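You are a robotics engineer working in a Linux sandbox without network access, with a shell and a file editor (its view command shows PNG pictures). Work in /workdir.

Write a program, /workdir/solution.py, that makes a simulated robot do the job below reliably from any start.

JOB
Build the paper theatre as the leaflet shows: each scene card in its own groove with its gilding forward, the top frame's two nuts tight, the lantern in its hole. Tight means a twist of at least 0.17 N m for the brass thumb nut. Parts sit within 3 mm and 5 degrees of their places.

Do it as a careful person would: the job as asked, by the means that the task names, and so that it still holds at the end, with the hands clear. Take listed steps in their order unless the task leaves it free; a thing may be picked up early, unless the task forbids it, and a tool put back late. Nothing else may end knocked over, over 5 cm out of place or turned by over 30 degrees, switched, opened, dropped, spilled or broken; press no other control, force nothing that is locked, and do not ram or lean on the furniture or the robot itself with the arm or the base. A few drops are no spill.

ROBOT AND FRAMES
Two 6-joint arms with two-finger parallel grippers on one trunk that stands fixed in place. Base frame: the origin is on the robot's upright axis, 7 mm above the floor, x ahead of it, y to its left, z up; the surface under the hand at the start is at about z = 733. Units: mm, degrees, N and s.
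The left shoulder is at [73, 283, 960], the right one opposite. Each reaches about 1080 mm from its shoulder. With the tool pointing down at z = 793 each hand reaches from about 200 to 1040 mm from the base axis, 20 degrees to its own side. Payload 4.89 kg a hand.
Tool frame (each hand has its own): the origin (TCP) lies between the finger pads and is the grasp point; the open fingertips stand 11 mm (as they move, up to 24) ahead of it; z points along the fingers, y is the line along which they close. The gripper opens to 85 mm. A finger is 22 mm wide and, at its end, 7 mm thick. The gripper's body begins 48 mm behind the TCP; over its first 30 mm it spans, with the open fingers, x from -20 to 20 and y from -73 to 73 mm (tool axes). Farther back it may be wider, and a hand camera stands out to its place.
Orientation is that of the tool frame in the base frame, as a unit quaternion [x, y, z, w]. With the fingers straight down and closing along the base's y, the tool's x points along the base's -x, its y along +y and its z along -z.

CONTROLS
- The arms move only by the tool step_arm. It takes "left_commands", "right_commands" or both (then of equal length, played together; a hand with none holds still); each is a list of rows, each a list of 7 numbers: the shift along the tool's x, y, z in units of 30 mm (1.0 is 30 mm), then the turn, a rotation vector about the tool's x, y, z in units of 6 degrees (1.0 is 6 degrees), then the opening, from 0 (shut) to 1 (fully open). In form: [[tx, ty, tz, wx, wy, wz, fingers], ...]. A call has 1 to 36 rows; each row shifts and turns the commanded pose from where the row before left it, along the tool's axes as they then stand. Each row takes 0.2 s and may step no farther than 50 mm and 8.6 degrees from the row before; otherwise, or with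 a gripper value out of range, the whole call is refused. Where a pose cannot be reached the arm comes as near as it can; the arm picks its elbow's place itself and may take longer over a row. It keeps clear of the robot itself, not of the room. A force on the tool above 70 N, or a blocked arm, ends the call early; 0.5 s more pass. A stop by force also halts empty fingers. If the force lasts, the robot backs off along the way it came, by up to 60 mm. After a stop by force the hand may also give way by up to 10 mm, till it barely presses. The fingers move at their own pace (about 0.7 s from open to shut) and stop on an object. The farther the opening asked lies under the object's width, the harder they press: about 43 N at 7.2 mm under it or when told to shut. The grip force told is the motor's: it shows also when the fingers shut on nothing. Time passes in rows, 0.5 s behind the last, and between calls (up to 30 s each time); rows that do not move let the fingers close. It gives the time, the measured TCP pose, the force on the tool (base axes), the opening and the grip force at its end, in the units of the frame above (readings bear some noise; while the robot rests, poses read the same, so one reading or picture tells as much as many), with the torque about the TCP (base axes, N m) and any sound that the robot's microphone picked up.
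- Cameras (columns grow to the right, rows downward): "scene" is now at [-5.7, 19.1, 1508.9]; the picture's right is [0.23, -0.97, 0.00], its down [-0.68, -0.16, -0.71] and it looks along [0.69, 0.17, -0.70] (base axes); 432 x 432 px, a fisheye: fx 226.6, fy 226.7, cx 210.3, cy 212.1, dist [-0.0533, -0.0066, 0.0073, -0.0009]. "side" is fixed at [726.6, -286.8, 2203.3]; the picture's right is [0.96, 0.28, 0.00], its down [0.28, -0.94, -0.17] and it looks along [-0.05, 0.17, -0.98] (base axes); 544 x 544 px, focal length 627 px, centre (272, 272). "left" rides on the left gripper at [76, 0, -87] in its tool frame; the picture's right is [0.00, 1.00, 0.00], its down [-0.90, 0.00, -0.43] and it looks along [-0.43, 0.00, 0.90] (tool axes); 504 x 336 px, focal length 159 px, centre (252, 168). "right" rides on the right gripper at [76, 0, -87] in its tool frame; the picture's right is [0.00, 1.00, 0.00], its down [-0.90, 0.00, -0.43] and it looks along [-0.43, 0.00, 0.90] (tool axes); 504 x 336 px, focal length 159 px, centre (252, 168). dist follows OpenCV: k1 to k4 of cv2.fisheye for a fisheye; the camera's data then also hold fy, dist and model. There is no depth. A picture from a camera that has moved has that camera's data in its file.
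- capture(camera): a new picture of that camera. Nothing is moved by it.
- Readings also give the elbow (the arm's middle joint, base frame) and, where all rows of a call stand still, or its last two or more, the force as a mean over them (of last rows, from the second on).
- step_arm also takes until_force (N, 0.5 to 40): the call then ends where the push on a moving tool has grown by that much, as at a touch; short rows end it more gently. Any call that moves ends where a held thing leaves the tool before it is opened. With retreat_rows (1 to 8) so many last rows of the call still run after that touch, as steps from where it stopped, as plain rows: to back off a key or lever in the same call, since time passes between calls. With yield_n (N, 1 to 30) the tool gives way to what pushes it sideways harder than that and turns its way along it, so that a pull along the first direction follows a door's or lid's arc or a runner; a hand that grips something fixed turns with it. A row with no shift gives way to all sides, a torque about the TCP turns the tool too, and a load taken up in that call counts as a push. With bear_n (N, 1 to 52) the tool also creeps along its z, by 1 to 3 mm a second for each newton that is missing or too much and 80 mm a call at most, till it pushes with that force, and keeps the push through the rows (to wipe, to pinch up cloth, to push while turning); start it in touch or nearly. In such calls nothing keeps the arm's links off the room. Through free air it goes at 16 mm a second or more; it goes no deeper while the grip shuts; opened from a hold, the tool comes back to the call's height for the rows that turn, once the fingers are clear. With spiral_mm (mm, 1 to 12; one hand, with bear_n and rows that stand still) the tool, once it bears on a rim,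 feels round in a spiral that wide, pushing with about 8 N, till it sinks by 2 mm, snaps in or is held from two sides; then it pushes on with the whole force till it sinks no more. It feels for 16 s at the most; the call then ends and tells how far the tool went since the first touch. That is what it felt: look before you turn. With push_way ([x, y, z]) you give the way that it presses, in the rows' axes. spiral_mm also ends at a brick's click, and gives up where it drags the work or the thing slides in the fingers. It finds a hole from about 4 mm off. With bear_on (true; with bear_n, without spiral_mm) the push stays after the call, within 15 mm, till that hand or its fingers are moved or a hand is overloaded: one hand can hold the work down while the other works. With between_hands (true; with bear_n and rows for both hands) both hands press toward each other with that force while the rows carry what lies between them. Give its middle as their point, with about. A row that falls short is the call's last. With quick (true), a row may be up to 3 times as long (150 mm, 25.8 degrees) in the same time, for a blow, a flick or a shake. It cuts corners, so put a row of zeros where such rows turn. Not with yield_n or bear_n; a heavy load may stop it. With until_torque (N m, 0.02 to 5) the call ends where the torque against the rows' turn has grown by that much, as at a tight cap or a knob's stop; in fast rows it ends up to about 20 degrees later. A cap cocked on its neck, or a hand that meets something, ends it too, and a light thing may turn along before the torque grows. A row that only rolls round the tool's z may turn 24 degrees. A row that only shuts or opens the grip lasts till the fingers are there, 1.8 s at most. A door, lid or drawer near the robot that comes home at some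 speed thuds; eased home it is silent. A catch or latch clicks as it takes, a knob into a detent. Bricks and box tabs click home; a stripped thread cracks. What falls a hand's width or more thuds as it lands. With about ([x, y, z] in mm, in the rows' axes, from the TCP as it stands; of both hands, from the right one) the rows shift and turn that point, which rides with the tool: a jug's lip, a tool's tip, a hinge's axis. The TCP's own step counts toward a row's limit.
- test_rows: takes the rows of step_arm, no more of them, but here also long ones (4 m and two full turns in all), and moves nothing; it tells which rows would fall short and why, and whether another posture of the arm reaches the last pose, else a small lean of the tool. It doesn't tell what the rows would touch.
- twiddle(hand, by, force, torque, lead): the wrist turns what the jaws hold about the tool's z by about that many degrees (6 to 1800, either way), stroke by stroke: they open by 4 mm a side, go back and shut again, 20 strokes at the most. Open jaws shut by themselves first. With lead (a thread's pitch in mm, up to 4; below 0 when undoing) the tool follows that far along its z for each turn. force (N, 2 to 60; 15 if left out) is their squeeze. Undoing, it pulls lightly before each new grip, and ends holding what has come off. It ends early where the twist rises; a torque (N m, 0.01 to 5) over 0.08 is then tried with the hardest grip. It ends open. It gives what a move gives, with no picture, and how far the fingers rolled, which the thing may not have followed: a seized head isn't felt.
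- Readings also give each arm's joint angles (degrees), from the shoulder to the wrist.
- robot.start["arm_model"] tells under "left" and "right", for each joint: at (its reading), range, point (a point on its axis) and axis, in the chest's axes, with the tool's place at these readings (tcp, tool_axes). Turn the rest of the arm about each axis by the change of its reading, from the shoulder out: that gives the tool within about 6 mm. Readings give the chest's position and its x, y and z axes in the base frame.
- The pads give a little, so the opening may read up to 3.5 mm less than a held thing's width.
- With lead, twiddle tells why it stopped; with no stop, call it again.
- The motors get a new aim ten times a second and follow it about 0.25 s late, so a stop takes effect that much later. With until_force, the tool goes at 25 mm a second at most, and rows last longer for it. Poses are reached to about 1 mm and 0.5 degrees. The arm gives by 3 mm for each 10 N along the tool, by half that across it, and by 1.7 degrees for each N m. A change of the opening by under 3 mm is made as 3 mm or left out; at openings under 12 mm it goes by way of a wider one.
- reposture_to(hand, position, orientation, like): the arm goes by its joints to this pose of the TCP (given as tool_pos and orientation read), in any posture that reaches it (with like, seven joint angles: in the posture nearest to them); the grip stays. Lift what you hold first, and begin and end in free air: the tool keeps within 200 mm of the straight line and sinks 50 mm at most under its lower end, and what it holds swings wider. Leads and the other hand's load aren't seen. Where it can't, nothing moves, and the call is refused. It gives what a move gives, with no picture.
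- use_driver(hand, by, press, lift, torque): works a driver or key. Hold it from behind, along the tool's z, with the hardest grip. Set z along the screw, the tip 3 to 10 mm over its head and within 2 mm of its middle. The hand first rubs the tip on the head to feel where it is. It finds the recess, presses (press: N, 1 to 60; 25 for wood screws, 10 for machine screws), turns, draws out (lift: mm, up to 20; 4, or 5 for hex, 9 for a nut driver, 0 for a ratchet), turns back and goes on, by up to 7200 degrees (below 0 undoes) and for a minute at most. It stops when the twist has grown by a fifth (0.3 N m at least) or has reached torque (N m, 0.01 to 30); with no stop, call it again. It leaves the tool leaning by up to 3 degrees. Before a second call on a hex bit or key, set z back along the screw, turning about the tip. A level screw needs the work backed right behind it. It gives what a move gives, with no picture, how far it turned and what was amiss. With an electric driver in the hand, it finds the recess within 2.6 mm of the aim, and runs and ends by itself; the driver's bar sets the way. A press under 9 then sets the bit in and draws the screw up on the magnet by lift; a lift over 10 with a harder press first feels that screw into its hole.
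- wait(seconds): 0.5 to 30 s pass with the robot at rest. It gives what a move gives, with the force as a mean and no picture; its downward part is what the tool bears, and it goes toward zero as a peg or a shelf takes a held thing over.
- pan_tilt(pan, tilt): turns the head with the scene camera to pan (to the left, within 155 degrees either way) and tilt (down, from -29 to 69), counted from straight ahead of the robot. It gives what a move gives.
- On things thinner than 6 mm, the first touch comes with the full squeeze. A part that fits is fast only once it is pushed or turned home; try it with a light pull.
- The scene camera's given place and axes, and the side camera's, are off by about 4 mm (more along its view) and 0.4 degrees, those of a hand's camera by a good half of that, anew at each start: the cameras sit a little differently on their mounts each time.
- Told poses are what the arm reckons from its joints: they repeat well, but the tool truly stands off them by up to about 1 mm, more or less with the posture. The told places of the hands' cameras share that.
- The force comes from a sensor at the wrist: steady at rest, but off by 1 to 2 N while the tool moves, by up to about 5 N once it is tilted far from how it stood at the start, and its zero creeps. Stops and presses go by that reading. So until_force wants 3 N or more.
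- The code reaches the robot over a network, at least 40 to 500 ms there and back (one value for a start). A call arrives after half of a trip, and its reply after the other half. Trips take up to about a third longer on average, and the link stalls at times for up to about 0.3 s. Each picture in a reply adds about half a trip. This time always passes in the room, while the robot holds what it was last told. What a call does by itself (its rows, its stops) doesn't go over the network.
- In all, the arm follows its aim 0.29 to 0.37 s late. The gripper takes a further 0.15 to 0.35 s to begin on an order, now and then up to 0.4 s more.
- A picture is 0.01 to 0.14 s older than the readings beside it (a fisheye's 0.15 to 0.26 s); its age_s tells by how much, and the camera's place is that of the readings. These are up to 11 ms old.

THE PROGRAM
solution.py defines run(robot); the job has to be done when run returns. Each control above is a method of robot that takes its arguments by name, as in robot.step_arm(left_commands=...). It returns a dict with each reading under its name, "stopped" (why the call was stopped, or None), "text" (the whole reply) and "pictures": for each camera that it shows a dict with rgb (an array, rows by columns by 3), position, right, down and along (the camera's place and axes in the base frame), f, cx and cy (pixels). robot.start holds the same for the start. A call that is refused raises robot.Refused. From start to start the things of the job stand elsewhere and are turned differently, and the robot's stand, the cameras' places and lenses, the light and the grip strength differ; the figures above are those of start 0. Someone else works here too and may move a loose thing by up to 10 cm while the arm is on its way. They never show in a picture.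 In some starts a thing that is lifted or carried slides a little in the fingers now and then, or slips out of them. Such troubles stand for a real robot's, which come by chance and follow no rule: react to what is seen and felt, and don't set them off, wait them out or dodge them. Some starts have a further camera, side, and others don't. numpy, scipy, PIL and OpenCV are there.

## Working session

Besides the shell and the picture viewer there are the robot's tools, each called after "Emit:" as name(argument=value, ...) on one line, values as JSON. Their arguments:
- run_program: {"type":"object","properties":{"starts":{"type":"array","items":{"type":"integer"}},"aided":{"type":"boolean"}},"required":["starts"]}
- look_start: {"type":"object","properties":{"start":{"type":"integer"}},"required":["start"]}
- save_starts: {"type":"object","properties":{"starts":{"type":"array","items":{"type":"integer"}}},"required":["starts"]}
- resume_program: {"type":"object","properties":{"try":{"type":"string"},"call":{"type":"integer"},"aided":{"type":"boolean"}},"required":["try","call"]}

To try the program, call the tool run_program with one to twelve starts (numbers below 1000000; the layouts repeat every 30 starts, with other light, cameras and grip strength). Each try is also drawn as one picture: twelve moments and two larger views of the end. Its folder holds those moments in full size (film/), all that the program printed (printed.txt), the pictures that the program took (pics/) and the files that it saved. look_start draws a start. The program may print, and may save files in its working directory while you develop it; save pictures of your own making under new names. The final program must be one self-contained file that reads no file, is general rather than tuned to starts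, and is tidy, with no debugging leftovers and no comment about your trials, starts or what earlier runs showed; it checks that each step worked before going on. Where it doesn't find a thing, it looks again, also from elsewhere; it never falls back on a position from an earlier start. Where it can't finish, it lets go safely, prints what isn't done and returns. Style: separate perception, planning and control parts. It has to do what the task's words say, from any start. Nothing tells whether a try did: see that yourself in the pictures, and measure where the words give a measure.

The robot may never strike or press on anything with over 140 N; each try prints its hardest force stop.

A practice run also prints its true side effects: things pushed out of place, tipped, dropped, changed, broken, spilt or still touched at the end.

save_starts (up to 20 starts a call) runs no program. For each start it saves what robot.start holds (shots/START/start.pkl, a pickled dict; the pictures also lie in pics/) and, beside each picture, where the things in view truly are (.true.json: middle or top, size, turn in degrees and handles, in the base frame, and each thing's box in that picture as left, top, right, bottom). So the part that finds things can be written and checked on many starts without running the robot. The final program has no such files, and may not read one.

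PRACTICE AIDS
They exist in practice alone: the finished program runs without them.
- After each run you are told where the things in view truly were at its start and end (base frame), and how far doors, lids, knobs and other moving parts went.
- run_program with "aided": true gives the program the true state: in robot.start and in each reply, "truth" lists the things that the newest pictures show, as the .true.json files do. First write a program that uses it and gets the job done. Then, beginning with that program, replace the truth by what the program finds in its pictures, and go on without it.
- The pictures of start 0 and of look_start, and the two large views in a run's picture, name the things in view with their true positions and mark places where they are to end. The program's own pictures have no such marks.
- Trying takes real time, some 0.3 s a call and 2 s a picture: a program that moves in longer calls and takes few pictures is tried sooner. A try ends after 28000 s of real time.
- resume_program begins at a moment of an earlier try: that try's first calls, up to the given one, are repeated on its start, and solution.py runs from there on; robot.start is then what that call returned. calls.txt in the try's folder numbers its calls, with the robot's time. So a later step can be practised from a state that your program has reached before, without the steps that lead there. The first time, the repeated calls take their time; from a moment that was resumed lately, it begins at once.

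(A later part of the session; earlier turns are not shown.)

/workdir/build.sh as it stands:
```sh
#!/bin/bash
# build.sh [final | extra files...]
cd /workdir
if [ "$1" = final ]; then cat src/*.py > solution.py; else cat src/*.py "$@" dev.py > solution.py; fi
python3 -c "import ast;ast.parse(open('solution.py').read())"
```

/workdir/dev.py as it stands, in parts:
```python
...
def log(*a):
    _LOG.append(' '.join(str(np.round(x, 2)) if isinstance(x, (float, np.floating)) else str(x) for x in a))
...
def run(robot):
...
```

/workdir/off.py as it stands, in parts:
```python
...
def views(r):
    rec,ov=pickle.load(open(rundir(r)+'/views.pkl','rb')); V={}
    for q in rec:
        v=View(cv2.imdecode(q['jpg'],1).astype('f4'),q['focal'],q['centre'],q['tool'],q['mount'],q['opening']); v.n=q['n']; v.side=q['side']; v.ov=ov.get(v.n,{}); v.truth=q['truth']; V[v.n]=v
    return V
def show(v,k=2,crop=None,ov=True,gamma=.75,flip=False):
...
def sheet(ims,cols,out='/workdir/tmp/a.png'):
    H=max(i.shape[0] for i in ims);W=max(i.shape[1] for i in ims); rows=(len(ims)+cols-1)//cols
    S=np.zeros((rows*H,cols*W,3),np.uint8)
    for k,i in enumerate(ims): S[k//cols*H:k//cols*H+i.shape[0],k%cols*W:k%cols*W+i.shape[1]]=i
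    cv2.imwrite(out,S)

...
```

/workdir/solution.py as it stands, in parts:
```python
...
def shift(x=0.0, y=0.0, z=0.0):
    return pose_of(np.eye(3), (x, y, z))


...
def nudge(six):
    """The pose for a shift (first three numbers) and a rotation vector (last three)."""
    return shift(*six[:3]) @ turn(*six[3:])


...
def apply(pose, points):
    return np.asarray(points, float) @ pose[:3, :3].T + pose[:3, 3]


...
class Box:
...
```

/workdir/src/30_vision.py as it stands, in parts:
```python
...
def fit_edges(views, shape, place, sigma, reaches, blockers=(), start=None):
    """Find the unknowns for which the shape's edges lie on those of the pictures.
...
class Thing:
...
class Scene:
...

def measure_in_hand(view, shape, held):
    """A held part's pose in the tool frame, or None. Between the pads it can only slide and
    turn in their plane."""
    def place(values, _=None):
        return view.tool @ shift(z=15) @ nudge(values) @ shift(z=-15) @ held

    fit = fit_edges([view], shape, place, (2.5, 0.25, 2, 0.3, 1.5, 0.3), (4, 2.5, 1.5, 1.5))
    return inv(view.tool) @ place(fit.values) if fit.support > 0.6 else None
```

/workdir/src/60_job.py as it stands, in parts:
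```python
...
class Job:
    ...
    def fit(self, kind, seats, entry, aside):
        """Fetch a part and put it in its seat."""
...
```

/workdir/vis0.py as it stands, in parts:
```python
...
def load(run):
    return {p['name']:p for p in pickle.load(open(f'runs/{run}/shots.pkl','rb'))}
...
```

```bash
cd /workdir && cat src/40_planning.py src/50_control.py
```

```text
# ======================================================================================
# Planning: reach, clearance and the choice of hand and grasp
# ======================================================================================


class Kinematics:
    def __init__(self, start, side):
        model = start["arm_model"][side]
        chest = pose_of(np.array(start["chest axes"]).T, start["chest position"])
        real = norm(model["axis"], axis=1) > 0
        self.rest, self.limits = np.array(model["at"])[real], np.array(model["range"])[real]
        self.points = apply(chest, model["point"])[real]
        self.axes = (np.array(model["axis"]) @ chest[:3, :3].T)[real]
        self.tool = chest @ pose_of(np.array(model["tool_axes"]).T, model["tcp"])

    def forward(self, joints):
        """The tool's pose and its Jacobian (turns weighted as at 300 mm)."""
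        chain, lines = np.eye(4), []
        for axis, point, angle in zip(self.axes, self.points, joints - self.rest):
            lines.append((chain[:3, :3] @ axis, apply(chain, point)))
            chain = chain @ shift(*point) @ turn(*(axis * angle)) @ shift(*-point)
        tool = chain @ self.tool
        axes, points = map(np.array, zip(*lines))
        return tool, np.c_[np.cross(axes, tool[:3, 3] - points), 300 * axes].T

    def slack(self, goal):
        """Degrees left to the nearest joint limit, a straight elbow included; -1 if out of reach."""
        joints = self.rest.copy()
        for _ in range(30):
            tool, jacobian = self.forward(joints)
            spin = cv2.Rodrigues(goal[:3, :3] @ tool[:3, :3].T)[0].ravel()
            error = np.r_[goal[:3, 3] - tool[:3, 3], 300 * spin]
            if norm(error) < 1:
                return min((joints - self.limits[:, 0]).min(), (self.limits[:, 1] - joints).min())
            step = np.degrees(np.linalg.solve(jacobian.T @ jacobian + 25 * np.eye(6), jacobian.T @ error))
            joints = np.clip(joints + step * min(1, 25 / np.abs(step).max()), *self.limits.T)
        return -1.0


@dataclass
class Grip:
    """How a shape is held."""
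    width: float  # of the part between the pads
    opening: float  # of the fingers as they come
    release: float  # of the fingers as they leave
    depth: float  # of the fingertips below the part's top
    places: list  # (x, y, yaw of the tool) in the part's frame
    leans: tuple

    def poses(self):
        """The tool's poses in the part's frame, each with its lean."""
        for (x, y, yaw), lean in itertools.product(self.places, self.leans):
            corner = 11 * np.sin(np.radians(abs(lean)))
            tips = shift(x, y, corner - self.depth) @ pointing_down(yaw, lean)
            yield tips @ shift(z=-tip_reach(self.width)), lean


GRIPS = {
    Wall: Grip(14, 34, 24, 20, [(0, 28, -90), (0, -28, 90)], (0, 10, 20)),
    Card: Grip(3, 22, 12.5, 9, [(0, 15, -90), (0, -15, 90)], (0, 8)),
    Frame: Grip(FRAME_BAR, 37, 27, 7.5, [(x, 0, yaw) for x in (57.5, -57.5) for yaw in (90, -90)],
                (0, 8, 16, -8, -16)),
    Nut: Grip(2 * NUT_RADIUS, 42, 34, 10, [(0, 0, yaw) for yaw in range(-180, 180, 15)], (0, 10, 20)),
    Lantern: Grip(2 * LANTERN_RADIUS, 35, 27, 20, [(0, 0, yaw) for yaw in range(-180, 180, 30)],
                  (0, 10, 20)),
}


def heading(tool):
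    """The yaw of a tool that points down; 0 has the camera on the robot's side."""
    return np.degrees(np.arctan2(-tool[0, 1], tool[1, 1]))


def hand_points(opening):
    return np.vstack([box.surface(7) for box in finger_boxes(opening) + WRIST_BOXES])


def clearance(points, pose, obstacles):
    points = apply(pose, points)
    return min((box.distance(points).min() for box in obstacles), default=np.inf)


def cruising(tool, plinth, hang):
    """The same pose, high enough to take what hangs below the tool over the studs."""
    return raised(tool, max(0, plinth[2, 3] + STUD_TOP + 12 + hang - tool[2, 3]))


def hang_of(shape, held):
    return max(25, max(apply(held, box.surface(1000))[:, 2].max() for box in shape.boxes))


@dataclass
class Plan:
    arm: object
    grasp: np.ndarray  # the tool in the part's frame
    seat: np.ndarray  # the part's goal in the plinth's frame
    merit: float


def plan_transfer(arms, scene, thing, seats, upright=False):
    """The hand, grasp and seat that leave the most room to reach and to pass things by,
    or None. With upright, the tool must not lean."""
    grip, best = GRIPS[thing.shape], None
    obstacles = scene.boxes(but=[thing]) + scene.racks
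    coming, leaving = hand_points(grip.opening), hand_points(grip.release)
    for grasp, lean in grip.poses():
        pick = level(thing.pose) @ grasp
        if abs(heading(pick)) > 135 or (upright and lean):
            continue
        hang, room = hang_of(thing.shape, inv(grasp)), clearance(coming, pick, obstacles)
        for seat in seats(grasp) if room > 2 else ():
            put = scene.plinth @ seat @ grasp
            merit = min(room, 12) / 6 - abs(lean) / 10 - (abs(heading(pick)) + abs(heading(put))) / 360
            if abs(heading(put)) > 135 or (best and merit + 1.5 < best.merit):
                continue
            if clearance(leaving, put, [box for box in obstacles]) < -1.5:
                continue
            for arm in arms:
                poses = pick, put, cruising(pick, scene.plinth, hang), cruising(put, scene.plinth, hang)
                slack = min(arm.kinematics.slack(pose) for pose in poses)
                if slack > 6 and (best is None or merit + min(slack, 45) / 30 > best.merit):
                    best = Plan(arm, grasp, seat, merit + min(slack, 45) / 30)
    return best


def within_reach(arm, pose):
    """The pose, drawn toward the arm's shoulder as far as needed."""
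    for _ in range(40):
        if arm.kinematics.slack(pose) > 10:
            break
        pose = shift(*15 * unit((arm.kinematics.points[0] - pose[:3, 3]) * (1, 1, 0))) @ pose
    return pose


def blend(a, b, share):
    """A pose between two that point down, never turning through the back."""
    yaw = heading(a) + share * (heading(b) - heading(a))
    rest_a, rest_b = (turn(z=-heading(pose))[:3, :3] @ pose[:3, :3] for pose in (a, b))
    lean = nudge(share * six_of(pose_of(rest_a.T @ rest_b, 0)))
    place = a[:3, 3] + share * (b[:3, 3] - a[:3, 3])
    return shift(*place) @ turn(z=yaw) @ pose_of(rest_a, 0) @ lean


def route(scene, start, goal, load):
    """Poses from start to goal that go over the theatre and keep off the leaflet.
    load holds the boxes of what the hand carries, in the tool frame."""
    points = np.vstack([hand_points(40)[::6], *(box.surface(15) for box in load)])
    hang = max(25, points[:, 2].max())
    up, over = cruising(start, scene.plinth, hang), cruising(goal, scene.plinth, hang)
    leaflet = [box for thing in scene.known("leaflet") for box in thing.boxes]
    for back in range(0, 241, 40):
        way = shift(*-back * scene.plinth[:3, 0])
        stops = [up, way @ up, way @ blend(up, over, 0.5), way @ over, over]
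        passed = [blend(a, b, share) for a, b in zip(stops, stops[1:]) for share in (0.25, 0.5, 0.75, 1)]
        ends = min(clearance(points, pose, leaflet) for pose in (up, over))
        if min(clearance(points, pose, leaflet) for pose in passed) > min(20, ends - 1):
            break
    return [*stops, goal]


# ======================================================================================
# Control: one arm's moves, grips and pictures
# ======================================================================================

FULL_OPENING = 85.0


class Arm:
    def __init__(self, robot, readings, side):
        self.robot, self.readings, self.side = robot, readings, side
        self.sign = 1 if side == "left" else -1
        self.kinematics = Kinematics(robot.start, side)
        self.mount, self.roll = CAMERA_MOUNT, 0.0
        self.asked_opening = min(self.opening, FULL_OPENING)
        self.load = []  # the boxes of what the hand carries, in the tool frame

    @property
    def opening(self):
        return self.readings[f"{self.side}_grip_width"]

    @property
    def force(self):
        return np.array(self.readings[f"{self.side}_wrist_force"], float)

    @property
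    def moment(self):
        return np.array(self.readings[f"{self.side}_moment"], float)

    @property
    def pose(self):
        rotation = Rotation.from_quat(self.readings[f"{self.side}_orientation"]).as_matrix()
        return pose_of(rotation, self.readings[f"{self.side}_tool_pos"]) @ turn(z=self.roll)

    def call(self, control, **arguments):
        reply = getattr(self.robot, control)(**arguments)
        self.readings.update(reply)
        return reply

    def look(self):
        picture = self.call("capture", camera=self.side)["pictures"][self.side]
        axes = np.array([picture[name] for name in ("right", "down", "along")]).T
        rotation = Rotation.from_matrix(axes @ CAMERA_MOUNT[:3, :3].T).as_matrix()
        tool = pose_of(rotation, self.pose[:3, 3]) @ turn(z=self.roll)
        centre = np.array([picture["cx"], picture["cy"]]) - 0.5
        return View(picture["rgb"].astype(np.float32), picture["f"], centre, tool, self.mount,
                    self.opening)

    def rows_for(self, motion, stride, still=0):
        """Rows for a straight motion that is given in the gripper's axes."""
        six = six_of(turn(z=self.roll) @ motion @ turn(z=-self.roll))
        count = int(max(1, np.ceil(norm(six[:3]) / stride), np.ceil(norm(six[3:]) / 8)))
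        grip = self.asked_opening / FULL_OPENING
        rows = [[*(turn(*(six[3:] * k / count))[:3, :3].T @ six[:3] / count / 30),
                 *(six[3:] / count / 6), grip] for k in range(count)]
        return np.array(rows + [[0] * 6 + [grip]] * still).tolist()

    def play(self, rows, **options):
        """Run rows; tells why they were stopped, or None."""
        for first in range(0, len(rows), 36):
            commands = {f"{self.side}_commands": rows[first:first + 36]}
            stopped = self.call("step_arm", **commands, **options)["stopped"]
            if stopped:
                return stopped
        return None

    def move(self, *stops, stride=40.0):
        """Go through free air, straight from one pose to the next."""
        rows, here = [], self.pose
        for stop in stops:
            if max(gap_between(here, stop)) > 0.5:
                rows, here = rows + self.rows_for(inv(here) @ stop, stride, still=1), stop
        stopped = self.play(rows)
        distance, angle = gap_between(self.pose, stops[-1])
        if distance > 6 or angle > 2.5:
            raise Trouble(f"the {self.side} hand did not get where it should: {stopped or 'out of reach'}")

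    def settle(self, goal):
        """Take out the error that the readings still show. The arm ignores very small steps,
        so each correction comes with a hop."""
        for _ in range(6):
            miss = goal[:3, 3] - self.pose[:3, 3]
            if norm(miss[:2]) < 0.25 and abs(miss[2]) < 0.7 and gap_between(self.pose, goal)[1] < 0.15:
                return
            self.move(raised(goal, 3), goal, stride=15)

    def lower(self, height, force, stride=1.0):
        """Go slowly down to a height of the TCP; True if a touch ended it."""
        motion = shift(*self.pose[2, :3] * (height - self.pose[2, 3]))
        return bool(self.play(self.rows_for(motion, stride), until_force=force))

    def bear(self, force, **options):
        """Push straight down with a steady force."""
        way = (turn(z=self.roll)[:3, :3] @ -self.pose[2, :3]).tolist()
        self.play(self.rows_for(np.eye(4), 1.0, still=4), bear_n=force, push_way=way, **options)

    def grip(self, opening):
        """Drive the fingers to an opening and wait till they rest."""
        self.asked_opening = float(np.clip(opening, 0, FULL_OPENING))
        self.play(self.rows_for(np.eye(4), 1.0, still=4))

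    def rest(self, seconds=0.5):
        self.call("wait", seconds=seconds)
```

```bash
cd /workdir && cat src/60_job.py dev.py off.py
```

```text
# ======================================================================================
# The job
# ======================================================================================

LOOKOUTS = [(x, y) for x in (-60, 130) for y in (0, 240, -240, 460, -460)]


class Job:
    def __init__(self, robot):
        readings = dict(robot.start)
        self.arms = [Arm(robot, readings, side) for side in ("right", "left")]
        self.scene = None

    # ---- getting about ----

    def park(self, arm):
        spot_aside = shift(430, arm.sign * 520, self.scene.plinth[2, 3] + 300) @ pointing_down()
        if gap_between(arm.pose, spot_aside)[0] > 20:
            arm.move(*route(self.scene, arm.pose, spot_aside, arm.load))

    def travel(self, arm, goal):
        """Take one hand to a pose, with the other out of its way."""
        self.park(next(other for other in self.arms if other is not arm))
        arm.move(*route(self.scene, arm.pose, goal, arm.load))

    def look_from(self, arm, x, y, z, lean=0.0):
        """A picture with the TCP as near to this place over the plinth as the arm reaches."""
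        self.travel(arm, within_reach(arm, self.scene.plinth @ shift(x, y, z) @ pointing_down(0, lean)))
        return arm.look()

    # ---- finding things ----

    def find_plinth(self):
        table = shift(z=735)
        for lookout in (None, (650, -60), (500, 200), (500, -300)):
            for arm in self.arms:
                home = arm.pose
                if lookout:
                    arm.move(shift(*lookout, 1080) @ pointing_down())
                view = arm.look()
                arm.mount = view.mount = calibrate_mount([view])
                arm.move(home)
                for fit in spot([view], Plinth, table):
                    return level(fit.pose)
        raise Trouble("the plinth was not found")

    def survey(self):
        for arm in self.arms:
            arm.grip(FULL_OPENING)
        scene = self.scene = Scene(self.find_plinth())
        for arm in self.arms:
            views = [self.look_from(arm, x, arm.sign * y, z)
                     for x, y, z in ((20, 60, 190), (-20, 235, 155), (50, 235, 150))]
            arm.mount = calibrate_mount(views)
            for view in views:
                view.mount = arm.mount
            arm.roll, plinth = calibrate_roll(views, scene.plinth)
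            for view in views:
                view.tool = view.tool @ turn(z=arm.roll)
            scene.plinth = level(plinth)
            scene.grey = colour_at(views, apply(plinth, line((-40, 0, 0), (60, 0, 0), 8)[:, :3]))
            for shape in (Card, Wall):
                scene.note(views, shape)
            if not scene.known("leaflet"):
                scene.note([self.look_from(arm, 0, arm.sign * 40, 190, 25)], Leaflet)
            for shape in (Frame, Lantern, Nut):
                scene.note(views, shape)
        scene.racks = [Box.spanning((-24, 24), (-68, 68), (-PATTERNS[thing.shape].height, RACK_HEIGHT - PATTERNS[thing.shape].height))
                       .moved(level(thing.pose)) for thing in scene.loose if thing.shape in (Card, Wall)]

    def locate(self, kind, near):
        """The loose thing of a kind that is nearest to a place; looks round if none is known."""
        x, y = apply(inv(self.scene.plinth), near)[:2]
        for x, y in [(x - 20, y), *sorted(LOOKOUTS, key=lambda place: norm(np.subtract(place, (x, y))))]:
            if self.scene.known(kind):
                break
            place = self.scene.plinth @ shift(x, y, 190) @ pointing_down()
            arm = min(self.arms, key=lambda arm: norm(arm.kinematics.points[0] - place[:3, 3]))
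            arm.grip(FULL_OPENING)
            views = [self.look_from(arm, x, y, 190), self.look_from(arm, x + 40, y + 30, 160)]
            self.scene.note(views, SHAPES[kind])
        if not self.scene.known(kind):
            raise Trouble(f"the {kind} was not found")
        return min(self.scene.known(kind), key=lambda thing: norm(thing.pose[:3, 3] - near))

    # ---- picking up ----

    def pick(self, thing, plan):
        """Take a loose thing; returns its pose in the tool frame, or None if that failed."""
        arm, grip = plan.arm, GRIPS[thing.shape]
        arm.grip(grip.opening)
        self.travel(arm, raised(level(thing.pose) @ plan.grasp, 45))
        there = self.scene.confirm(arm.look(), thing)
        self.scene.loose.remove(thing)
        if not there:
            return None
        goal = level(thing.pose) @ plan.grasp
        arm.move(raised(goal, grip.depth + 8))
        arm.settle(raised(goal, grip.depth + 8))
        if arm.lower(goal[2, 3], 5, 2.5) and arm.pose[2, 3] > goal[2, 3] + 2:
            arm.move(raised(goal, 45))
            return None
        arm.grip(0)
        if not self.holds(arm, thing.shape):
            arm.grip(grip.opening)
            arm.move(raised(goal, 45))
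            return None
        off = six_of(inv(arm.pose) @ goal)
        held = shift(off[0], 0, off[2]) @ inv(plan.grasp)
        arm.load = moved(thing.shape.boxes, held)
        arm.move(raised(arm.pose, 30), stride=6)
        return held

    @staticmethod
    def holds(arm, shape):
        return abs(arm.opening - GRIPS[shape].width) < 1.8

    # ---- putting in ----

    def line_up(self, arm, kind, held, seat, entry, aside):
        """Bring a held part exactly over its seat, just above where it enters."""
        shape, scene = SHAPES[kind], self.scene
        hang = hang_of(shape, held)
        self.travel(arm, cruising(scene.plinth @ shift(*aside) @ seat @ inv(held), scene.plinth, hang))
        view = arm.look()
        if not self.holds(arm, shape):
            raise Slipped
        measured = measure_in_hand(view, shape, held)
        held = held if measured is None else measured
        scene.update_plinth(view, moved(shape.boxes, view.tool @ held))
        goal = raised(scene.plinth @ seat @ inv(held), entry + 10)
        arm.move(cruising(goal, scene.plinth, hang), goal, stride=15)
        view = arm.look()
        scene.update_plinth(view, moved(shape.boxes, view.tool @ held))
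        return held, scene.plinth @ seat @ inv(held)

    def insert(self, arm, kind, held, seat, entry, aside):
        for dx, dy in ((0, 0), (0, 0), (0.7, 0), (-0.7, 0), (0, 0.9), (0, -0.9)):
            held, goal = self.line_up(arm, kind, held, seat, entry, aside)
            goal = shift(*self.scene.plinth[:3, :3] @ (dx, dy, 0)) @ goal
            height = goal[2, 3]
            arm.settle(raised(goal, entry + 4))
            if entry > 15:
                if arm.lower(height + entry - 6, 4):
                    arm.bear(5)
                if arm.pose[2, 3] > height + entry - 4.5:
                    log('blocked at entry', arm.pose[2, 3] - height - entry); arm.look()
                    continue
                arm.lower(height + 4, 6, 4.0)
            arm.lower(height - 3, 4)
            arm.bear(5)
            log('above seat', arm.pose[2, 3] - height)
            if arm.pose[2, 3] < height + (12 if entry > 15 else 3.5):
                return
            arm.look()
        raise Trouble(f"the {kind} does not go in")

    def let_go(self, arm, shape):
        arm.grip(GRIPS[shape].release)
        arm.load = []
        arm.move(raised(arm.pose, 30), stride=8)

    def fit(self, kind, seats, entry, aside):
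        """Fetch a part and put it in its seat."""
        near = apply(self.scene.plinth, seats(np.eye(4))[0][:3, 3])
        for _ in range(6):
            thing = self.locate(kind, near)
            near = thing.pose[:3, 3]
            plan = plan_transfer(self.arms, self.scene, thing, seats)
            if plan is None:
                raise Trouble(f"the {kind} cannot be reached")
            log('PLAN', kind, plan.arm.side, six_of(plan.grasp)[:3], heading(thing.pose @ plan.grasp), tilt_of(plan.grasp), plan.merit)
            held = self.pick(thing, plan)
            if held is None:
                continue
            try:
                self.insert(plan.arm, kind, held, plan.seat, entry, aside(plan))
            except Slipped:
                plan.arm.load = []
                continue
            self.let_go(plan.arm, thing.shape)
            x, y = plan.seat[:2, 3]
            pose = self.scene.inspect(self.look_from(plan.arm, x + 30, y * 0.6, 160), kind, plan.seat)
            if pose is None:
                raise Trouble(f"the {kind} is not in its place")
            log('SEATED', kind, six_of(inv(plan.seat) @ pose))
            self.scene.built.append(Thing(kind, shift(*pose[:2, 3], plan.seat[2, 3]) @ turn(z=yaw_of(pose))))
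            return
        raise Trouble(f"the {kind} could not be fetched")

    def fit_wall(self, side):
        seat = shift(STAGE_X, side * WALL_Y, WALL_TOP) @ turn(z=90 * side)
        self.fit("wall", lambda grasp: [seat], WALL_HEIGHT - WALL_TOP, lambda plan: (0, -25 * side, 0))

    def fit_card(self, name):
        x = GROOVE_PITCH * (3 - list(CARDS).index(name))
        walls = [part.pose for part in self.scene.built if part.shape is Wall]
        right, left = sorted((apply(wall, (-1, -x * np.sign(wall[1, 3]), 0)) for wall in walls), key=lambda end: end[1])
        yaw = np.degrees(np.arctan2(right[0] - left[0], left[1] - right[1]))
        seat = shift(*(left + right)[:2] / 2, CARD_HEIGHT) @ turn(z=yaw)
        self.fit(name, lambda grasp: [seat], WALL_TOP, lambda plan: (0, -25 * np.sign(plan.grasp[1, 0]), 0))

    def fit_frame(self):
        seats = [shift(STAGE_X, 0, WALL_TOP + FRAME_THICKNESS) @ turn(z=yaw) for yaw in (0, 180)]
        self.fit("frame", lambda grasp: seats, STUD_TOP - WALL_TOP, lambda plan: (0, 0, 0))

    def fit_lantern(self):
        seat = shift(*LANTERN_HOLE, LANTERN_HEIGHT - LANTERN_PEG)
        self.fit("lantern", lambda grasp: [seat], LANTERN_PEG, lambda plan: (0, -25, 0))


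class Slipped(Trouble):
    """What the hand carried has left it."""


def run(robot):
    job = Job(robot)
    job.survey()
    for t in job.scene.loose: log('KNOWN', t.kind, six_of(inv(job.scene.plinth) @ t.pose), t.merit)
    for side in (1, -1):
        job.fit_wall(side)
    for name in CARDS:
        job.fit_card(name)
    job.fit_frame()
    job.fit_lantern()


# ---------------- development hooks (not part of the final program) ----------------
import pickle, time
np.set_printoptions(precision=2, suppress=True, linewidth=200)
_LOG = []; _REC = []; _N = [0]
def log(*a):
    _LOG.append(' '.join(str(np.round(x, 2)) if isinstance(x, (float, np.floating)) else str(x) for x in a))
_look = Arm.look
def _look2(self):
    v = _look(self); v.n = _N[0]
    _REC.append(dict(n=v.n, side=self.side, image=v.image.astype('u1'), focal=v.focal, centre=v.centre, tool=v.tool, mount=v.mount, opening=v.opening, truth=self.readings.get('truth')))
    return v
Arm.look = _look2
_call = Arm.call
def _call2(self, control, **k):
    r = _call(self, control, **k); _N[0] += 1
    if control != 'capture':
        o = {a: b for a, b in k.items() if 'commands' not in a}
        n = len(k.get(self.side + '_commands', []))
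        log(f'#{_N[0]} t={r.get("time_s")} {self.side} {control} n={n} {o or ""} p={self.pose[:3,3]} w={self.opening} F={self.force} M={self.moment}', str(r.get('stopped') or '').replace('the force on the tool changed by as much as was asked','TOUCH').split('; the commanded')[0][:200],
            ' | '.join(l for l in r['text'].split('\n') if not l.startswith(('time_s', 'left_', 'right_', 'chest', 'head pan', 'left joints', 'right joints', 'stopped'))))
    return r
Arm.call = _call2
_fit = fit_edges
_OV = {}; _Q = [0]
_spot = spot
def spot(views, shape, *a, **k):
    _Q[0] = 1
    try: F = _spot(views, shape, *a, **k)
    finally: _Q[0] = 0
    log('   spot', shape.__name__, [v.n for v in views], *[f'{f.pose[:2,3]} {f.merit:.0f};' for f in F]); return F
def fit_edges(views, shape, place, sigma, reaches, blockers=(), start=None):
    f = _fit(views, shape, place, sigma, reaches, blockers, start)
    name = getattr(shape, '__name__', type(shape).__name__)
    if not _Q[0]: log(f'   fit {name} views={[getattr(v,"n",0) for v in views]} x={f.values} sd={f.spread} sup={f.support:.2f} n={f.count}')
    for v in ([] if _Q[0] else views):
        pose = place(f.values, v)
        pts, nn, found, _ = match_edges(v, shape, pose, 1.5, blockers)
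        px = v.pixels(apply(inv(v.camera) @ pose, pts))
        _OV.setdefault(getattr(v, 'n', 0), {})[name + str(np.round(pose[:2, 3] / 12))] = (px, (px * nn).sum(1) - found)
    return f
_run = run
def run(robot):
    t0 = time.process_time()
    try:
        _run(robot)
    except Exception as e:
        import traceback; log(traceback.format_exc()); print('FAILED', repr(e))
    finally:
        log('cpu', time.process_time() - t0)
        open('log.txt', 'w').write('\n'.join(_LOG) + '\n')
        for r in _REC: r['jpg'] = cv2.imencode('.png', r.pop('image'))[1]
        pickle.dump((_REC, _OV), open('views.pkl', 'wb'))
# offline helpers: exec the sources
import glob,pickle,json,os
exec(''.join(open(f).read() for f in sorted(glob.glob('/workdir/src/*.py'))))
np.set_printoptions(precision=2,suppress=True,linewidth=200)
def from_pic(p,pos,w):
    axes=np.array([p[n] for n in("right","down","along")]).T
    R=Rotation.from_matrix(axes@CAMERA_MOUNT[:3,:3].T).as_matrix()
    return View(p['rgb'].astype('f4'),p['f'],np.array([p['cx'],p['cy']])-.5,pose_of(R,pos),CAMERA_MOUNT,w)
def start_view(s,h):
    d=pickle.load(open(f'/workdir/shots/{s}/start.pkl','rb')); return from_pic(d['pictures'][h],d[h+'_tool_pos'],85.2)
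def things(s):
    th={}
    for c in('scene','side','right','left'):
        for t in json.load(open(f'/workdir/shots/{s%30}/pics/000_{c}.true.json'))['things']: th[(t['name'],tuple(t['centre']))]=t
    return list(th.values())
def true_plinth(s):
    t=[t for t in things(s) if t['name']=='theatre plinth'][0]; return shift(*t['centre'][:2],t['foot_top_z'][0]+PLINTH_HEIGHT)@turn(z=t['yaw']+90)
def rundir(r): return sorted(glob.glob(f'/workdir/runs/{r}*' if '_' not in str(r) else f'/workdir/runs/{r}'))[0]
def views(r):
    rec,ov=pickle.load(open(rundir(r)+'/views.pkl','rb')); V={}
    for q in rec:
        v=View(cv2.imdecode(q['jpg'],1).astype('f4'),q['focal'],q['centre'],q['tool'],q['mount'],q['opening']); v.n=q['n']; v.side=q['side']; v.ov=ov.get(v.n,{}); v.truth=q['truth']; V[v.n]=v
    return V
def show(v,k=2,crop=None,ov=True,gamma=.75,flip=False):
    im=cv2.resize((255*(np.clip(v.image[...,::-1],0,255)/255)**gamma).astype('u1'),None,fx=k,fy=k,interpolation=cv2.INTER_CUBIC)
    if ov:
        for px,m in getattr(v,'ov',{}).values():
            for u,e in zip(px,m): cv2.circle(im,tuple(int(x) for x in np.round(((u+.5)*k-.5)*8)),8,(0,255,0) if abs(e)<.6 else (0,0,255),-1,cv2.LINE_AA,3)
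    if crop: im=im[int(crop[1]*k):int(crop[3]*k),int(crop[0]*k):int(crop[2]*k)].copy()
    if flip: im=im[::-1,::-1].copy()
    cv2.putText(im,str(getattr(v,'n','')),(3,14),0,.5,(0,255,255),1)
    return im
def overlay(v,shape,pose,blockers=(),name='o'):
    pts,nn,found,_=match_edges(v,shape,pose,1.5,blockers); px=v.pixels(apply(inv(v.camera)@pose,pts))
    if not hasattr(v,'ov'): v.ov={}
    v.ov[name]=(px,(px*nn).sum(1)-found)
def sheet(ims,cols,out='/workdir/tmp/a.png'):
    H=max(i.shape[0] for i in ims);W=max(i.shape[1] for i in ims); rows=(len(ims)+cols-1)//cols
    S=np.zeros((rows*H,cols*W,3),np.uint8)
    for k,i in enumerate(ims): S[k//cols*H:k//cols*H+i.shape[0],k%cols*W:k%cols*W+i.shape[1]]=i
    cv2.imwrite(out,S)

def crop_at(v,p,half=30,k=6,ov=False):
    u=v.pixels(apply(inv(v.camera),p)); x,y=int(np.clip(u[0]-half,0,504-2*half)),int(np.clip(u[1]-half,0,336-2*half))
    return show(v,k,(x,y,x+2*half,y+2*half),ov=ov)
def startno(d): return int(d.split('start')[-1])
def surveyed(d):
    """views with calibrated mounts and rolls, and the plinth"""
    V=views(os.path.basename(d)); s=startno(d); P=true_plinth(s); out={}
    for h in('right','left'):
        vs=[v for v in V.values() if v.side==h]; m=calibrate_mount(vs[1:4])
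        for v in vs: v.mount=m
        P=spot(vs[1:2],Plinth,shift(z=735))[0].pose
        r,P=calibrate_roll(vs[1:],P)
        for v in vs: v.tool=v.tool@turn(z=r)
        out[h]=(vs,level(P))
    return out
```

```bash
cd /workdir && awk '/PLAN lantern/,0' runs/011_start0/log.txt | cut -c1-200 | head -60; python3 -c "
from off import *
V=views('011_start0')
print(list(V)[-22:])
sheet([show(V[n],2,(130,60,380,270)) for n in [341,353,357,365,366,370] if n in V],3)
"
```

```text
PLAN lantern right [-0.    0.    4.61] 4.69 0.0 3.47
#339 t=657.3 right step_arm n=5  p=[722.5 -86.2 910.4] w=35.2 F=[0.5 0.6 0.1] M=[-0.08  0.08  0.  ]  
#340 t=661.1 right step_arm n=15  p=[ 646.3 -448.8  854.8] w=35.2 F=[0.6 0.6 0.6] M=[-0.08  0.09  0.01]  
   fit Lantern views=[341] x=[-0.21 -0.13  0.    0.43 -0.29 -0.  ] sd=[0.48 0.29 0.68 0.42 0.49 0.1 ] sup=0.94 n=44
#342 t=662.5 right step_arm n=2  p=[ 643.9 -447.9  837.2] w=35.2 F=[0.6 0.3 0.4] M=[-0.04  0.09  0.01]  
#343 t=664.0 right step_arm n=4  p=[ 645.2 -448.4  838.5] w=35.2 F=[0.6 0.2 0.5] M=[-0.02  0.08  0.01]  
#344 t=665.6 right step_arm n=4  p=[ 645.2 -448.3  837.7] w=35.2 F=[0.6 0.3 0.3] M=[-0.04  0.08  0.  ]  
#345 t=667.2 right step_arm n=4  p=[ 644.4 -449.4  837.8] w=35.2 F=[ 0.7 -0.1  0.2] M=[0.02 0.11 0.01]  
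#346 t=668.7 right step_arm n=4  p=[ 645.4 -448.   837.8] w=35.2 F=[0.4 0.1 0.5] M=[-0.02  0.06  0.  ]  
#347 t=670.3 right step_arm n=4  p=[ 644.4 -448.4  837.7] w=35.2 F=[0.7 0.3 0.4] M=[-0.05  0.09  0.01]  
#348 t=671.9 right step_arm n=4  p=[ 644.5 -448.4  837.8] w=35.2 F=[0.7 0.1 0.4] M=[-0.03  0.1   0.  ]  
#349 t=675.0 right step_arm n=12 {'until_force': 5} p=[ 645.1 -449.1  809.7] w=35.2 F=[ 1.1 -0.1  0.7] M=[0.02 0.16 0.01]  
#350 t=677.4 right step_arm n=5  p=[ 645.1 -449.1  809.8] w=14.5 F=[ 1.  -0.2  0.7] M=[0.02 0.14 0.01]  
#351 t=679.5 right step_arm n=7  p=[ 644.6 -448.8  839.5] w=14.5 F=[ 0.4  0.4 -0.4] M=[-0.06  0.05  0.  ]  
#352 t=683.5 right step_arm n=16  p=[605.4 -77.5 943.8] w=14.5 F=[ 0.4 -0.3 -0.1] M=[ 0.04  0.05 -0.01]  
   fit Lantern views=[353] x=[-0.05  0.23 -0.77 -0.26 -0.3   0.  ] sd=[1.06 0.17 1.62 0.24 0.54 0.3 ] sup=0.92 n=35
   fit Group views=[353] x=[ 0.66  0.26  0.11 -0.   -0.01 -0.08] sd=[0.26 0.2  0.34 0.05 0.05 0.2 ] sup=0.78 n=160
#354 t=687.0 right step_arm n=12  p=[604.1 -53.7 831.6] w=14.5 F=[0.8 0.9 0.2] M=[-0.12  0.12  0.01]  
   fit Group views=[355] x=[-0.32 -0.47  0.13 -0.    0.   -0.01] sd=[0.23 0.25 0.16 0.05 0.05 0.19] sup=0.84 n=77
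#356 t=688.9 right step_arm n=4  p=[603.3 -54.2 825.8] w=14.5 F=[0.3 0.4 0.3] M=[-0.05  0.05  0.01]  
#357 t=690.4 right step_arm n=4  p=[603.  -53.6 825.9] w=14.5 F=[0.7 0.2 0. ] M=[-0.02  0.11  0.01]  
#358 t=692.0 right step_arm n=4  p=[603.  -53.6 825.6] w=14.0 F=[0.6 0.3 0.3] M=[-0.04  0.08  0.  ]  
#359 t=693.5 right step_arm n=4  p=[603.6 -54.1 826.5] w=14.0 F=[0.7 0.8 0. ] M=[-0.12  0.09  0.  ]  
#360 t=695.2 right step_arm n=4  p=[602.5 -54.2 826. ] w=14.0 F=[0.7 0.1 0.3] M=[-0.01  0.1   0.  ]  
#361 t=696.7 right step_arm n=4  p=[602.9 -53.6 825.8] w=14.0 F=[0.7 0.2 0. ] M=[-0.02  0.1   0.01]  
#362 t=698.9 right step_arm n=14 {'until_force': 4} p=[603.3 -53.6 822.1] w=14.0 F=[1.  0.2 1.4] M=[-0.02  0.14  0.01] stopped in row 8 (right hand): TOUCH 
#363 t=700.7 right step_arm n=5 {'bear_n': 5, 'push_way': [-0.004074240832457851, 0.0018470158587222966, 0.9999899944969731]} p=[603.4 -53.6 822.1] w=14.0 F=[ 0.4 -0.3  3.3] M=[-0.01  0.12  0.  ]  
above seat 7.11
#365 t=703.9 right step_arm n=11  p=[604.5 -78.8 943. ] w=14.0 F=[0.7 0.2 0.2] M=[-0.03  0.09 -0.01]  
   fit Lantern views=[366] x=[-0.37  0.1  -0.15 -0.12  0.3  -0.  ] sd=[1.12 0.21 1.68 0.26 0.71 0.3 ] sup=0.34 n=13
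   fit Group views=[366] x=[-0.03  0.09 -0.09 -0.    0.    0.11] sd=[0.23 0.2  0.34 0.05 0.05 0.18] sup=0.91 n=183
#367 t=707.4 right step_arm n=12  p=[603.2 -53.2 831.6] w=14.0 F=[1.3 0.3 0.4] M=[-0.03  0.18  0.01]  
   fit Group views=[368] x=[ 0.24 -0.03  0.06 -0.    0.   -0.01] sd=[0.23 0.26 0.17 0.05 0.05 0.19] sup=0.91 n=81
#369 t=709.3 right step_arm n=4  p=[602.9 -54.1 826.2] w=14.0 F=[0.3 0.1 0.2] M=[0.   0.04 0.01]  
#370 t=710.8 right step_arm n=4  p=[603.2 -53.6 825.9] w=14.0 F=[0.9 0.  0.5] M=[-0.01  0.12  0.  ]  
#371 t=712.4 right step_arm n=4  p=[603.1 -53.5 826. ] w=14.0 F=[0.8 0.2 0.2] M=[-0.02  0.11  0.  ]  
#372 t=713.9 right step_arm n=4  p=[603.4 -54.6 826.1] w=14.0 F=[0.5 0.5 0.6] M=[-0.08  0.07  0.  ]  
#373 t=715.5 right step_arm n=4  p=[603.1 -53.5 826.2] w=14.0 F=[0.7 0.1 0.3] M=[-0.01  0.09  0.  ]  
#374 t=717.0 right step_arm n=4  p=[603.  -54.5 826.3] w=14.0 F=[0.8 0.5 0.5] M=[-0.06  0.12  0.  ]  
#375 t=719.2 right step_arm n=15 {'until_force': 4} p=[603.4 -54.5 821.9] w=14.0 F=[0.8 0.4 0.4] M=[-0.06  0.09  0.  ] stopped in row 7 (right hand): TOUCH 
#376 t=721.0 right step_arm n=5 {'bear_n': 5, 'push_way': [-0.006074843026536419, 0.001764825938539236, 0.9999799906356174]} p=[603.5 -54.5 821.8] w=14.0 F=[-0.1 -0.4  5. ] M=[-0.05  0.1   0.  ]  
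above seat 6.83
#378 t=724.1 right step_arm n=11  p=[603.8 -78.3 942.6] w=14.0 F=[0.9 0.2 0.1] M=[-0.03  0.14  0.  ]  
   fit Lantern views=[379] x=[-0.24  0.03 -0.27 -0.04  0.37 -0.  ] sd=[1.12 0.21 1.68 0.26 0.69 0.3 ] sup=0.31 n=12
   fit Group views=[379] x=[-0.19  0.11 -0.05 -0.   -0.01 -0.04] sd=[0.25 0.2  0.33 0.05 0.05 0.19] sup=0.80 n=165
#380 t=727.6 right step_arm n=12  p=[603.3 -53.5 831.5] w=14.0 F=[0.8 0.2 0.6] M=[-0.03  0.11  0.01]  
   fit Group views=[381] x=[-0.2  -0.17  0.06 -0.    0.   -0.08] sd=[0.23 0.25 0.16 0.05 0.05 0.2 ] sup=0.85 n=78
#382 t=729.5 right step_arm n=4  p=[603.5 -53.4 826.3] w=14.0 F=[0.9 0.  0.4] M=[0.   0.12 0.01]  
#383 t=731.0 right step_arm n=4  p=[603.5 -53.9 825.1] w=14.0 F=[0.6 0.2 0.3] M=[-0.03  0.08  0.  ]  
#384 t=732.6 right step_arm n=4  p=[603.5 -53.7 826.6] w=14.0 F=[0.5 0.  0.3] M=[0.01 0.08 0.  ]  
#385 t=734.2 right step_arm n=4  p=[603.6 -53.7 825.6] w=14.0 F=[0.2 0.  0.4] M=[0.01 0.02 0.  ]  
#386 t=735.7 right step_arm n=4  p=[603.6 -53.7 826.5] w=14.0 F=[0.1 0.  0.3] M=[0.01 0.02 0.01]  
#387 t=737.3 right step_arm n=4  p=[603.5 -53.6 826.4] w=14.0 F=[ 0.6  0.3 -0.1] M=[-0.03  0.09  0.  ]  
#388 t=739.4 right step_arm n=15 {'until_force': 4} p=[603.5 -53.4 822.1] w=14.0 F=[0.7 0.2 0.4] M=[-0.03  0.08  0.  ] stopped in row 7 (right hand): TOUCH 
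#389 t=741.2 right step_arm n=5 {'bear_n': 5, 'push_way': [-0.006074843026536419, 0.001764825938539236, 0.9999799906356174]} p=[603.7 -53.4 822.1] w=14.0 F=[ 0.3 -0.4  5. ] M=[-0.03  0.15  0.  ]  
above seat 7.12
#391 t=744.4 right step_arm n=11  p=[605.1 -78.9 942.4] w=14.0 F=[ 1.  -0.2  0.2] M=[0.03 0.15 0.  ]  
   fit Lantern views=[392] x=[-0.34  0.1  -0.43 -0.1   0.01 -0.  ] sd=[1.12 0.2  1.67 0.26 0.68 0.3 ] sup=0.42 n=16
   fit Group views=[392] x=[ 0.43  0.15 -0.42 -0.   -0.01  0.01] sd=[0.24 0.2  0.34 0.05 0.05 0.2 ] sup=0.90 n=182
#393 t=747.8 right step_arm n=12  p=[603.5 -53.1 831.6] w=14.0 F=[0.4 0.2 0.3] M=[-0.02  0.05  0.  ]  
[322, 324, 338, 341, 353, 355, 364, 366, 368, 377, 379, 381, 390, 392, 394, 403, 405, 407, 416, 418, 420, 429]
```

```bash
cd /workdir && python3 -c "
from off import *
V=views('011_start0')
sheet([show(V[n],4,(190,110,320,230)) for n in [341,353,355,364,366,368] if n in V],3)
for n in [341,353,355,364,366]:
    t=V[n].truth
    tt=[x for x in (t['things'] if isinstance(t,dict) else t) if 'lantern' in x['name']]
    print(n,V[n].tool[:3,3],[{k:v for k,v in x.items() if k not in('box',)} for x in tt])
"
```

```text
341 [ 646.3 -448.8  854.8] [{'name': 'toy street lantern', 'centre': [645.0, -448.0, 772.0], 'size': [15.0, 15.0, 67.0], 'yaw': -85.0, 'tilt': 0, 'foot_top_z': [738.0, 805.0]}]
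353 [605.4 -77.5 943.8] [{'name': 'toy street lantern', 'centre': [605.0, -77.0, 906.0], 'size': [15.0, 15.0, 67.0], 'yaw': -86.0, 'tilt': 1, 'foot_top_z': [872.0, 940.0]}]
355 [604.1 -53.7 831.6] [{'name': 'toy street lantern', 'centre': [604.0, -52.0, 794.0], 'size': [15.0, 15.0, 67.0], 'yaw': -88.0, 'tilt': 4, 'foot_top_z': [760.0, 828.0]}]
364 [603.4 -53.6 822.1] [{'name': 'toy street lantern', 'centre': [603.0, -52.0, 785.0], 'size': [15.0, 15.0, 67.0], 'yaw': -89.0, 'tilt': 4, 'foot_top_z': [751.0, 819.0]}]
366 [604.5 -78.8 943. ] [{'name': 'toy street lantern', 'centre': [604.0, -77.0, 906.0], 'size': [15.0, 15.0, 67.0], 'yaw': -89.0, 'tilt': 3, 'foot_top_z': [872.0, 940.0]}]
```

View /workdir/tmp/a.png

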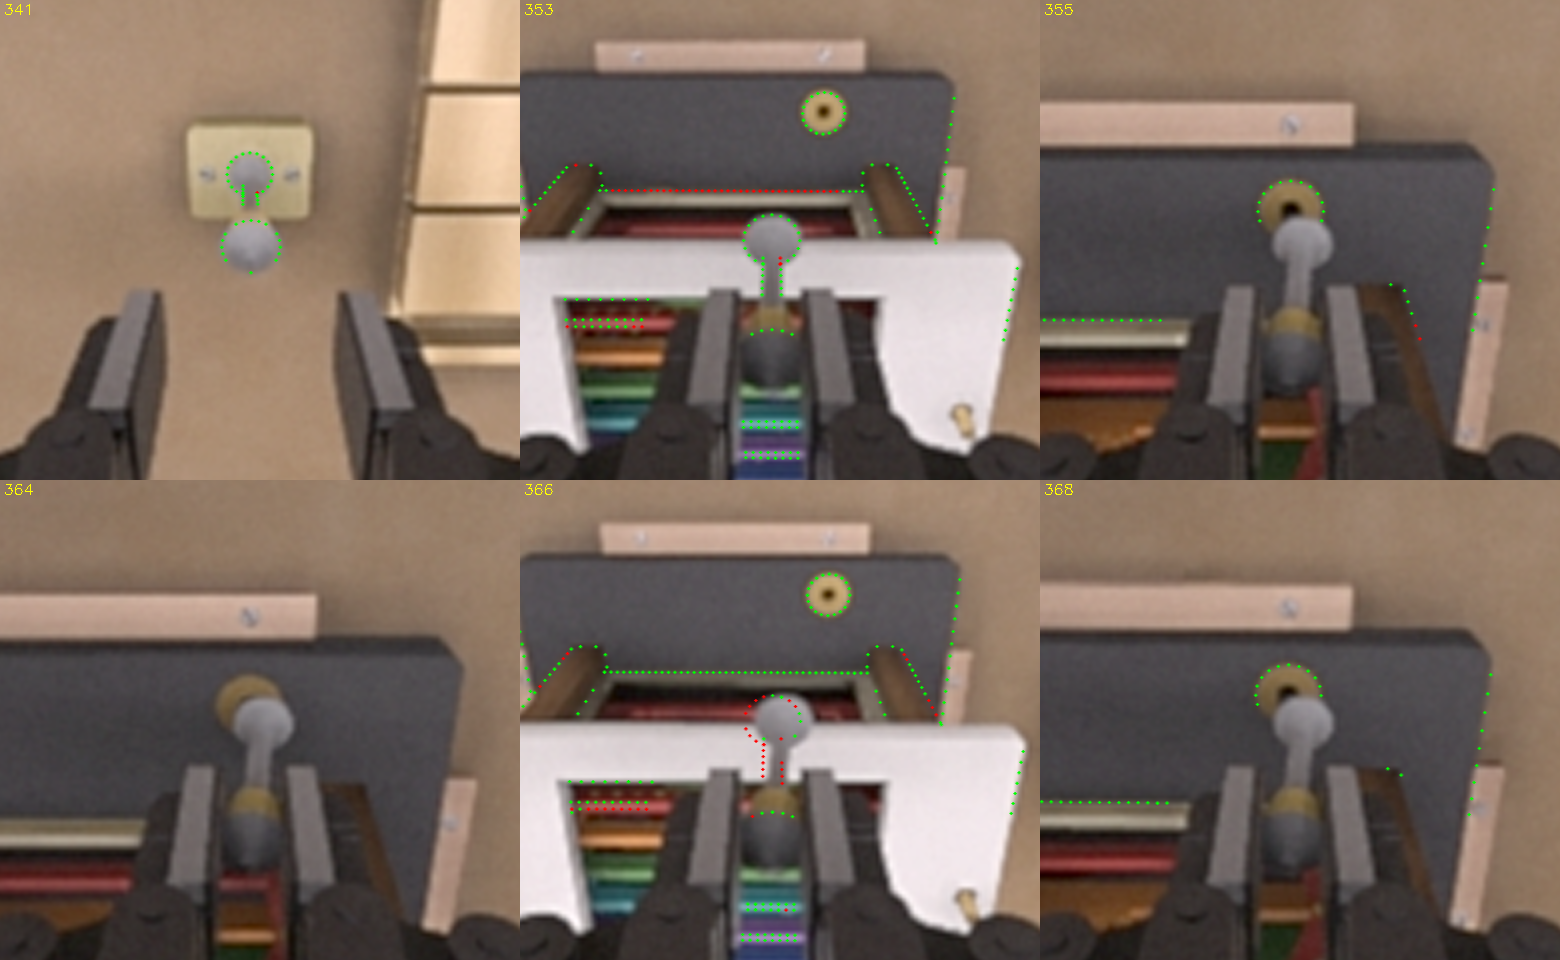

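```bash
cd /workdir && python3 - <<'E'
import re
p='src/30_vision.py'; s=open(p).read()
s=s[:s.index('def measure_in_hand')]+'''def measure_in_hand(view, shape, held):
    """A held part's pose in the tool frame, or None. Between the pads a part can only slide and
    turn in their plane, but the lantern also tips sideways about the rim it is held by."""
    pivot = apply(held, (0, 0, -7))
    sigma = (2.5, 0.25, 2, 3 if shape is Lantern else 0.3, 1.5, 0.3)

    def place(values, _=None):
        return view.tool @ shift(*pivot) @ nudge(values) @ shift(*-pivot) @ held

    fits = [fit_edges([view], shape, place, sigma, (4, 2.5, 1.5, 1.5), start=(0, 0, 0, tip, 0, 0))
            for tip in ((0, 4, -4) if shape is Lantern else (0,))]
    best = max(fits, key=lambda fit: fit.support)
    return inv(view.tool) @ place(best.values) if best.support > 0.6 else None


'''
open(p,'w').write(s)
p='dev.py'; s=open(p).read()
s=s.replace('''_run = run
''','''_STATES = {}
def snapshot(job, tag):
    _STATES[_N[0]] = pickle.dumps((tag, job.scene.plinth, job.scene.grey, [(t.kind, t.pose, t.merit) for t in job.scene.loose], [(t.kind, t.pose) for t in job.scene.built],
        [(b.pose, b.half) for b in job.scene.racks], [(a.mount, a.roll, a.asked_opening) for a in job.arms], {k: job.arms[0].robot.start.get(k) for k in ('arm_model', 'chest axes', 'chest position')}))
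    log('STATE', _N[0], tag)
def restore(robot, blob, n):
    tag, plinth, grey, loose, built, racks, arms, start = pickle.loads(blob)
    robot.start.update(start); job = Job(robot); _N[0] = n
    job.scene = Scene(plinth, grey, [Thing(*t) for t in loose], [Thing(*t) for t in built], [Box(*b) for b in racks])
    for a, (m, r, o) in zip(job.arms, arms): a.mount, a.roll, a.asked_opening = m, r, o
    return job
def _wrap(name):
    f = getattr(Job, name)
    def g(self, *a, **k):
        snapshot(self, (name, *a)); return f(self, *a, **k)
    setattr(Job, name, g)
for _n in ('fit_wall', 'fit_card', 'fit_frame', 'fit_nut', 'fit_lantern'): _wrap(_n)
_run = run
''')
s=s.replace("        pickle.dump((_REC, _OV), open('views.pkl', 'wb'))","        pickle.dump((_REC, _OV), open('views.pkl', 'wb')); pickle.dump(_STATES, open('states.pkl', 'wb'))")
open(p,'w').write(s)
E
cat > mkres.py <<'E'
# mkres.py RUN CALL body.py : builds solution.py that resumes with `job` restored and runs body (a def resumed(job))
import sys,pickle,glob,base64,subprocess
d=sorted(glob.glob(f'/workdir/runs/{sys.argv[1]}*'))[0]; n=int(sys.argv[2])
blob=pickle.load(open(d+'/states.pkl','rb'))[n]
open('/workdir/tmp/res.py','w').write(f"\n\nimport base64\n_BLOB=base64.b64decode({base64.b64encode(blob)!r})\n"+open(sys.argv[3]).read()+f"\ndef run(robot):\n    resumed(restore(robot,_BLOB,{n}))\n")
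subprocess.run(['./build.sh','tmp/res.py'],check=True); print(d,pickle.loads(blob)[0])
E
python3 - <<'E'
p='/workdir/src/60_job.py'; s=open(p).read()
s=s.replace('''    def fit_lantern(self):''','''    def fit_nut(self, side):
        pass

    def fit_lantern(self):''')
s=s.replace('''    job.fit_lantern()''','''    job.fit_nut(1)
    job.fit_lantern()''')
open(p,'w').write(s)
E
./build.sh; sed -n 1,12p runs/011_start0/calls.txt | cut -c1-200
```

```text
1 1.7 s step_arm
2 3.5 s step_arm
3 3.6 s capture
4 7.3 s step_arm
5 9.2 s step_arm
6 9.4 s capture
7 11.8 s step_arm
8 12.0 s capture
9 13.6 s step_arm
10 13.8 s capture
11 17.9 s step_arm
12 18.0 s capture
```

Emit:
run_program(starts=[1], aided=true)

```text
start 1: the program ran to its end; ended at 760 s after 370 calls; force stops 0; side effects: none; picture: runs/012_start1/film.png
truly, at the start (base frame, mm): grooved wall middle [729.0, 329.0, 784.0], turned -176.0 degrees; grooved wall middle [722.0, -142.0, 784.0], turned -176.0 degrees; sky scene card middle [673.0, -146.0, 779.0], turned -86.0 degrees; hill scene card middle [641.0, 323.0, 779.0], turned -86.0 degrees; town scene card middle [561.0, 318.0, 779.0], turned -86.0 degrees; forest scene card middle [634.0, -148.0, 779.0], turned -86.0 degrees; fence scene card middle [680.0, 326.0, 779.0], turned -86.0 degrees; curtain scene card middle [595.0, -151.0, 779.0], turned -86.0 degrees; arch scene card middle [600.0, 320.0, 779.0], turned -86.0 degrees; top frame middle [829.0, -150.0, 736.0], turned -86.0 degrees; toy street lantern middle [673.0, -266.0, 770.0], turned -86.0 degrees; brass thumb nut middle [616.0, 447.0, 738.0], turned -164.0 degrees; brass thumb nut middle [530.0, 419.0, 738.0], turned 72.0 degrees; theatre plinth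 middle [707.0, 92.0, 795.0], turned -86.0 degrees
truly, at the end (base frame, mm): grooved wall middle [719.0, 162.0, 789.0], turned -86.0 degrees; grooved wall middle [729.0, 24.0, 789.0], turned 94.0 degrees; sky scene card middle [771.0, 96.0, 792.0], turned -86.0 degrees; hill scene card middle [755.0, 95.0, 792.0], turned -86.0 degrees; town scene card middle [740.0, 94.0, 792.0], turned -86.0 degrees; forest scene card middle [724.0, 92.0, 792.0], turned -86.0 degrees; fence scene card middle [708.0, 91.0, 792.0], turned -86.0 degrees; curtain scene card middle [692.0, 90.0, 792.0], turned -86.0 degrees; arch scene card middle [676.0, 89.0, 792.0], turned -86.0 degrees; top frame middle [723.0, 94.0, 842.0], turned 94.0 degrees; toy street lantern middle [634.0, 129.0, 776.0], turned -87.0 degrees; brass thumb nut middle [616.0, 447.0, 738.0], turned -164.0 degrees; brass thumb nut middle [530.0, 419.0, 738.0], turned 72.0 degrees; theatre plinth middle [708.0, 92.0, 795.0], turned -86.0 degrees; leaflet middle [1012.0, 212.0, 864.0], turned -103.0 degrees
```

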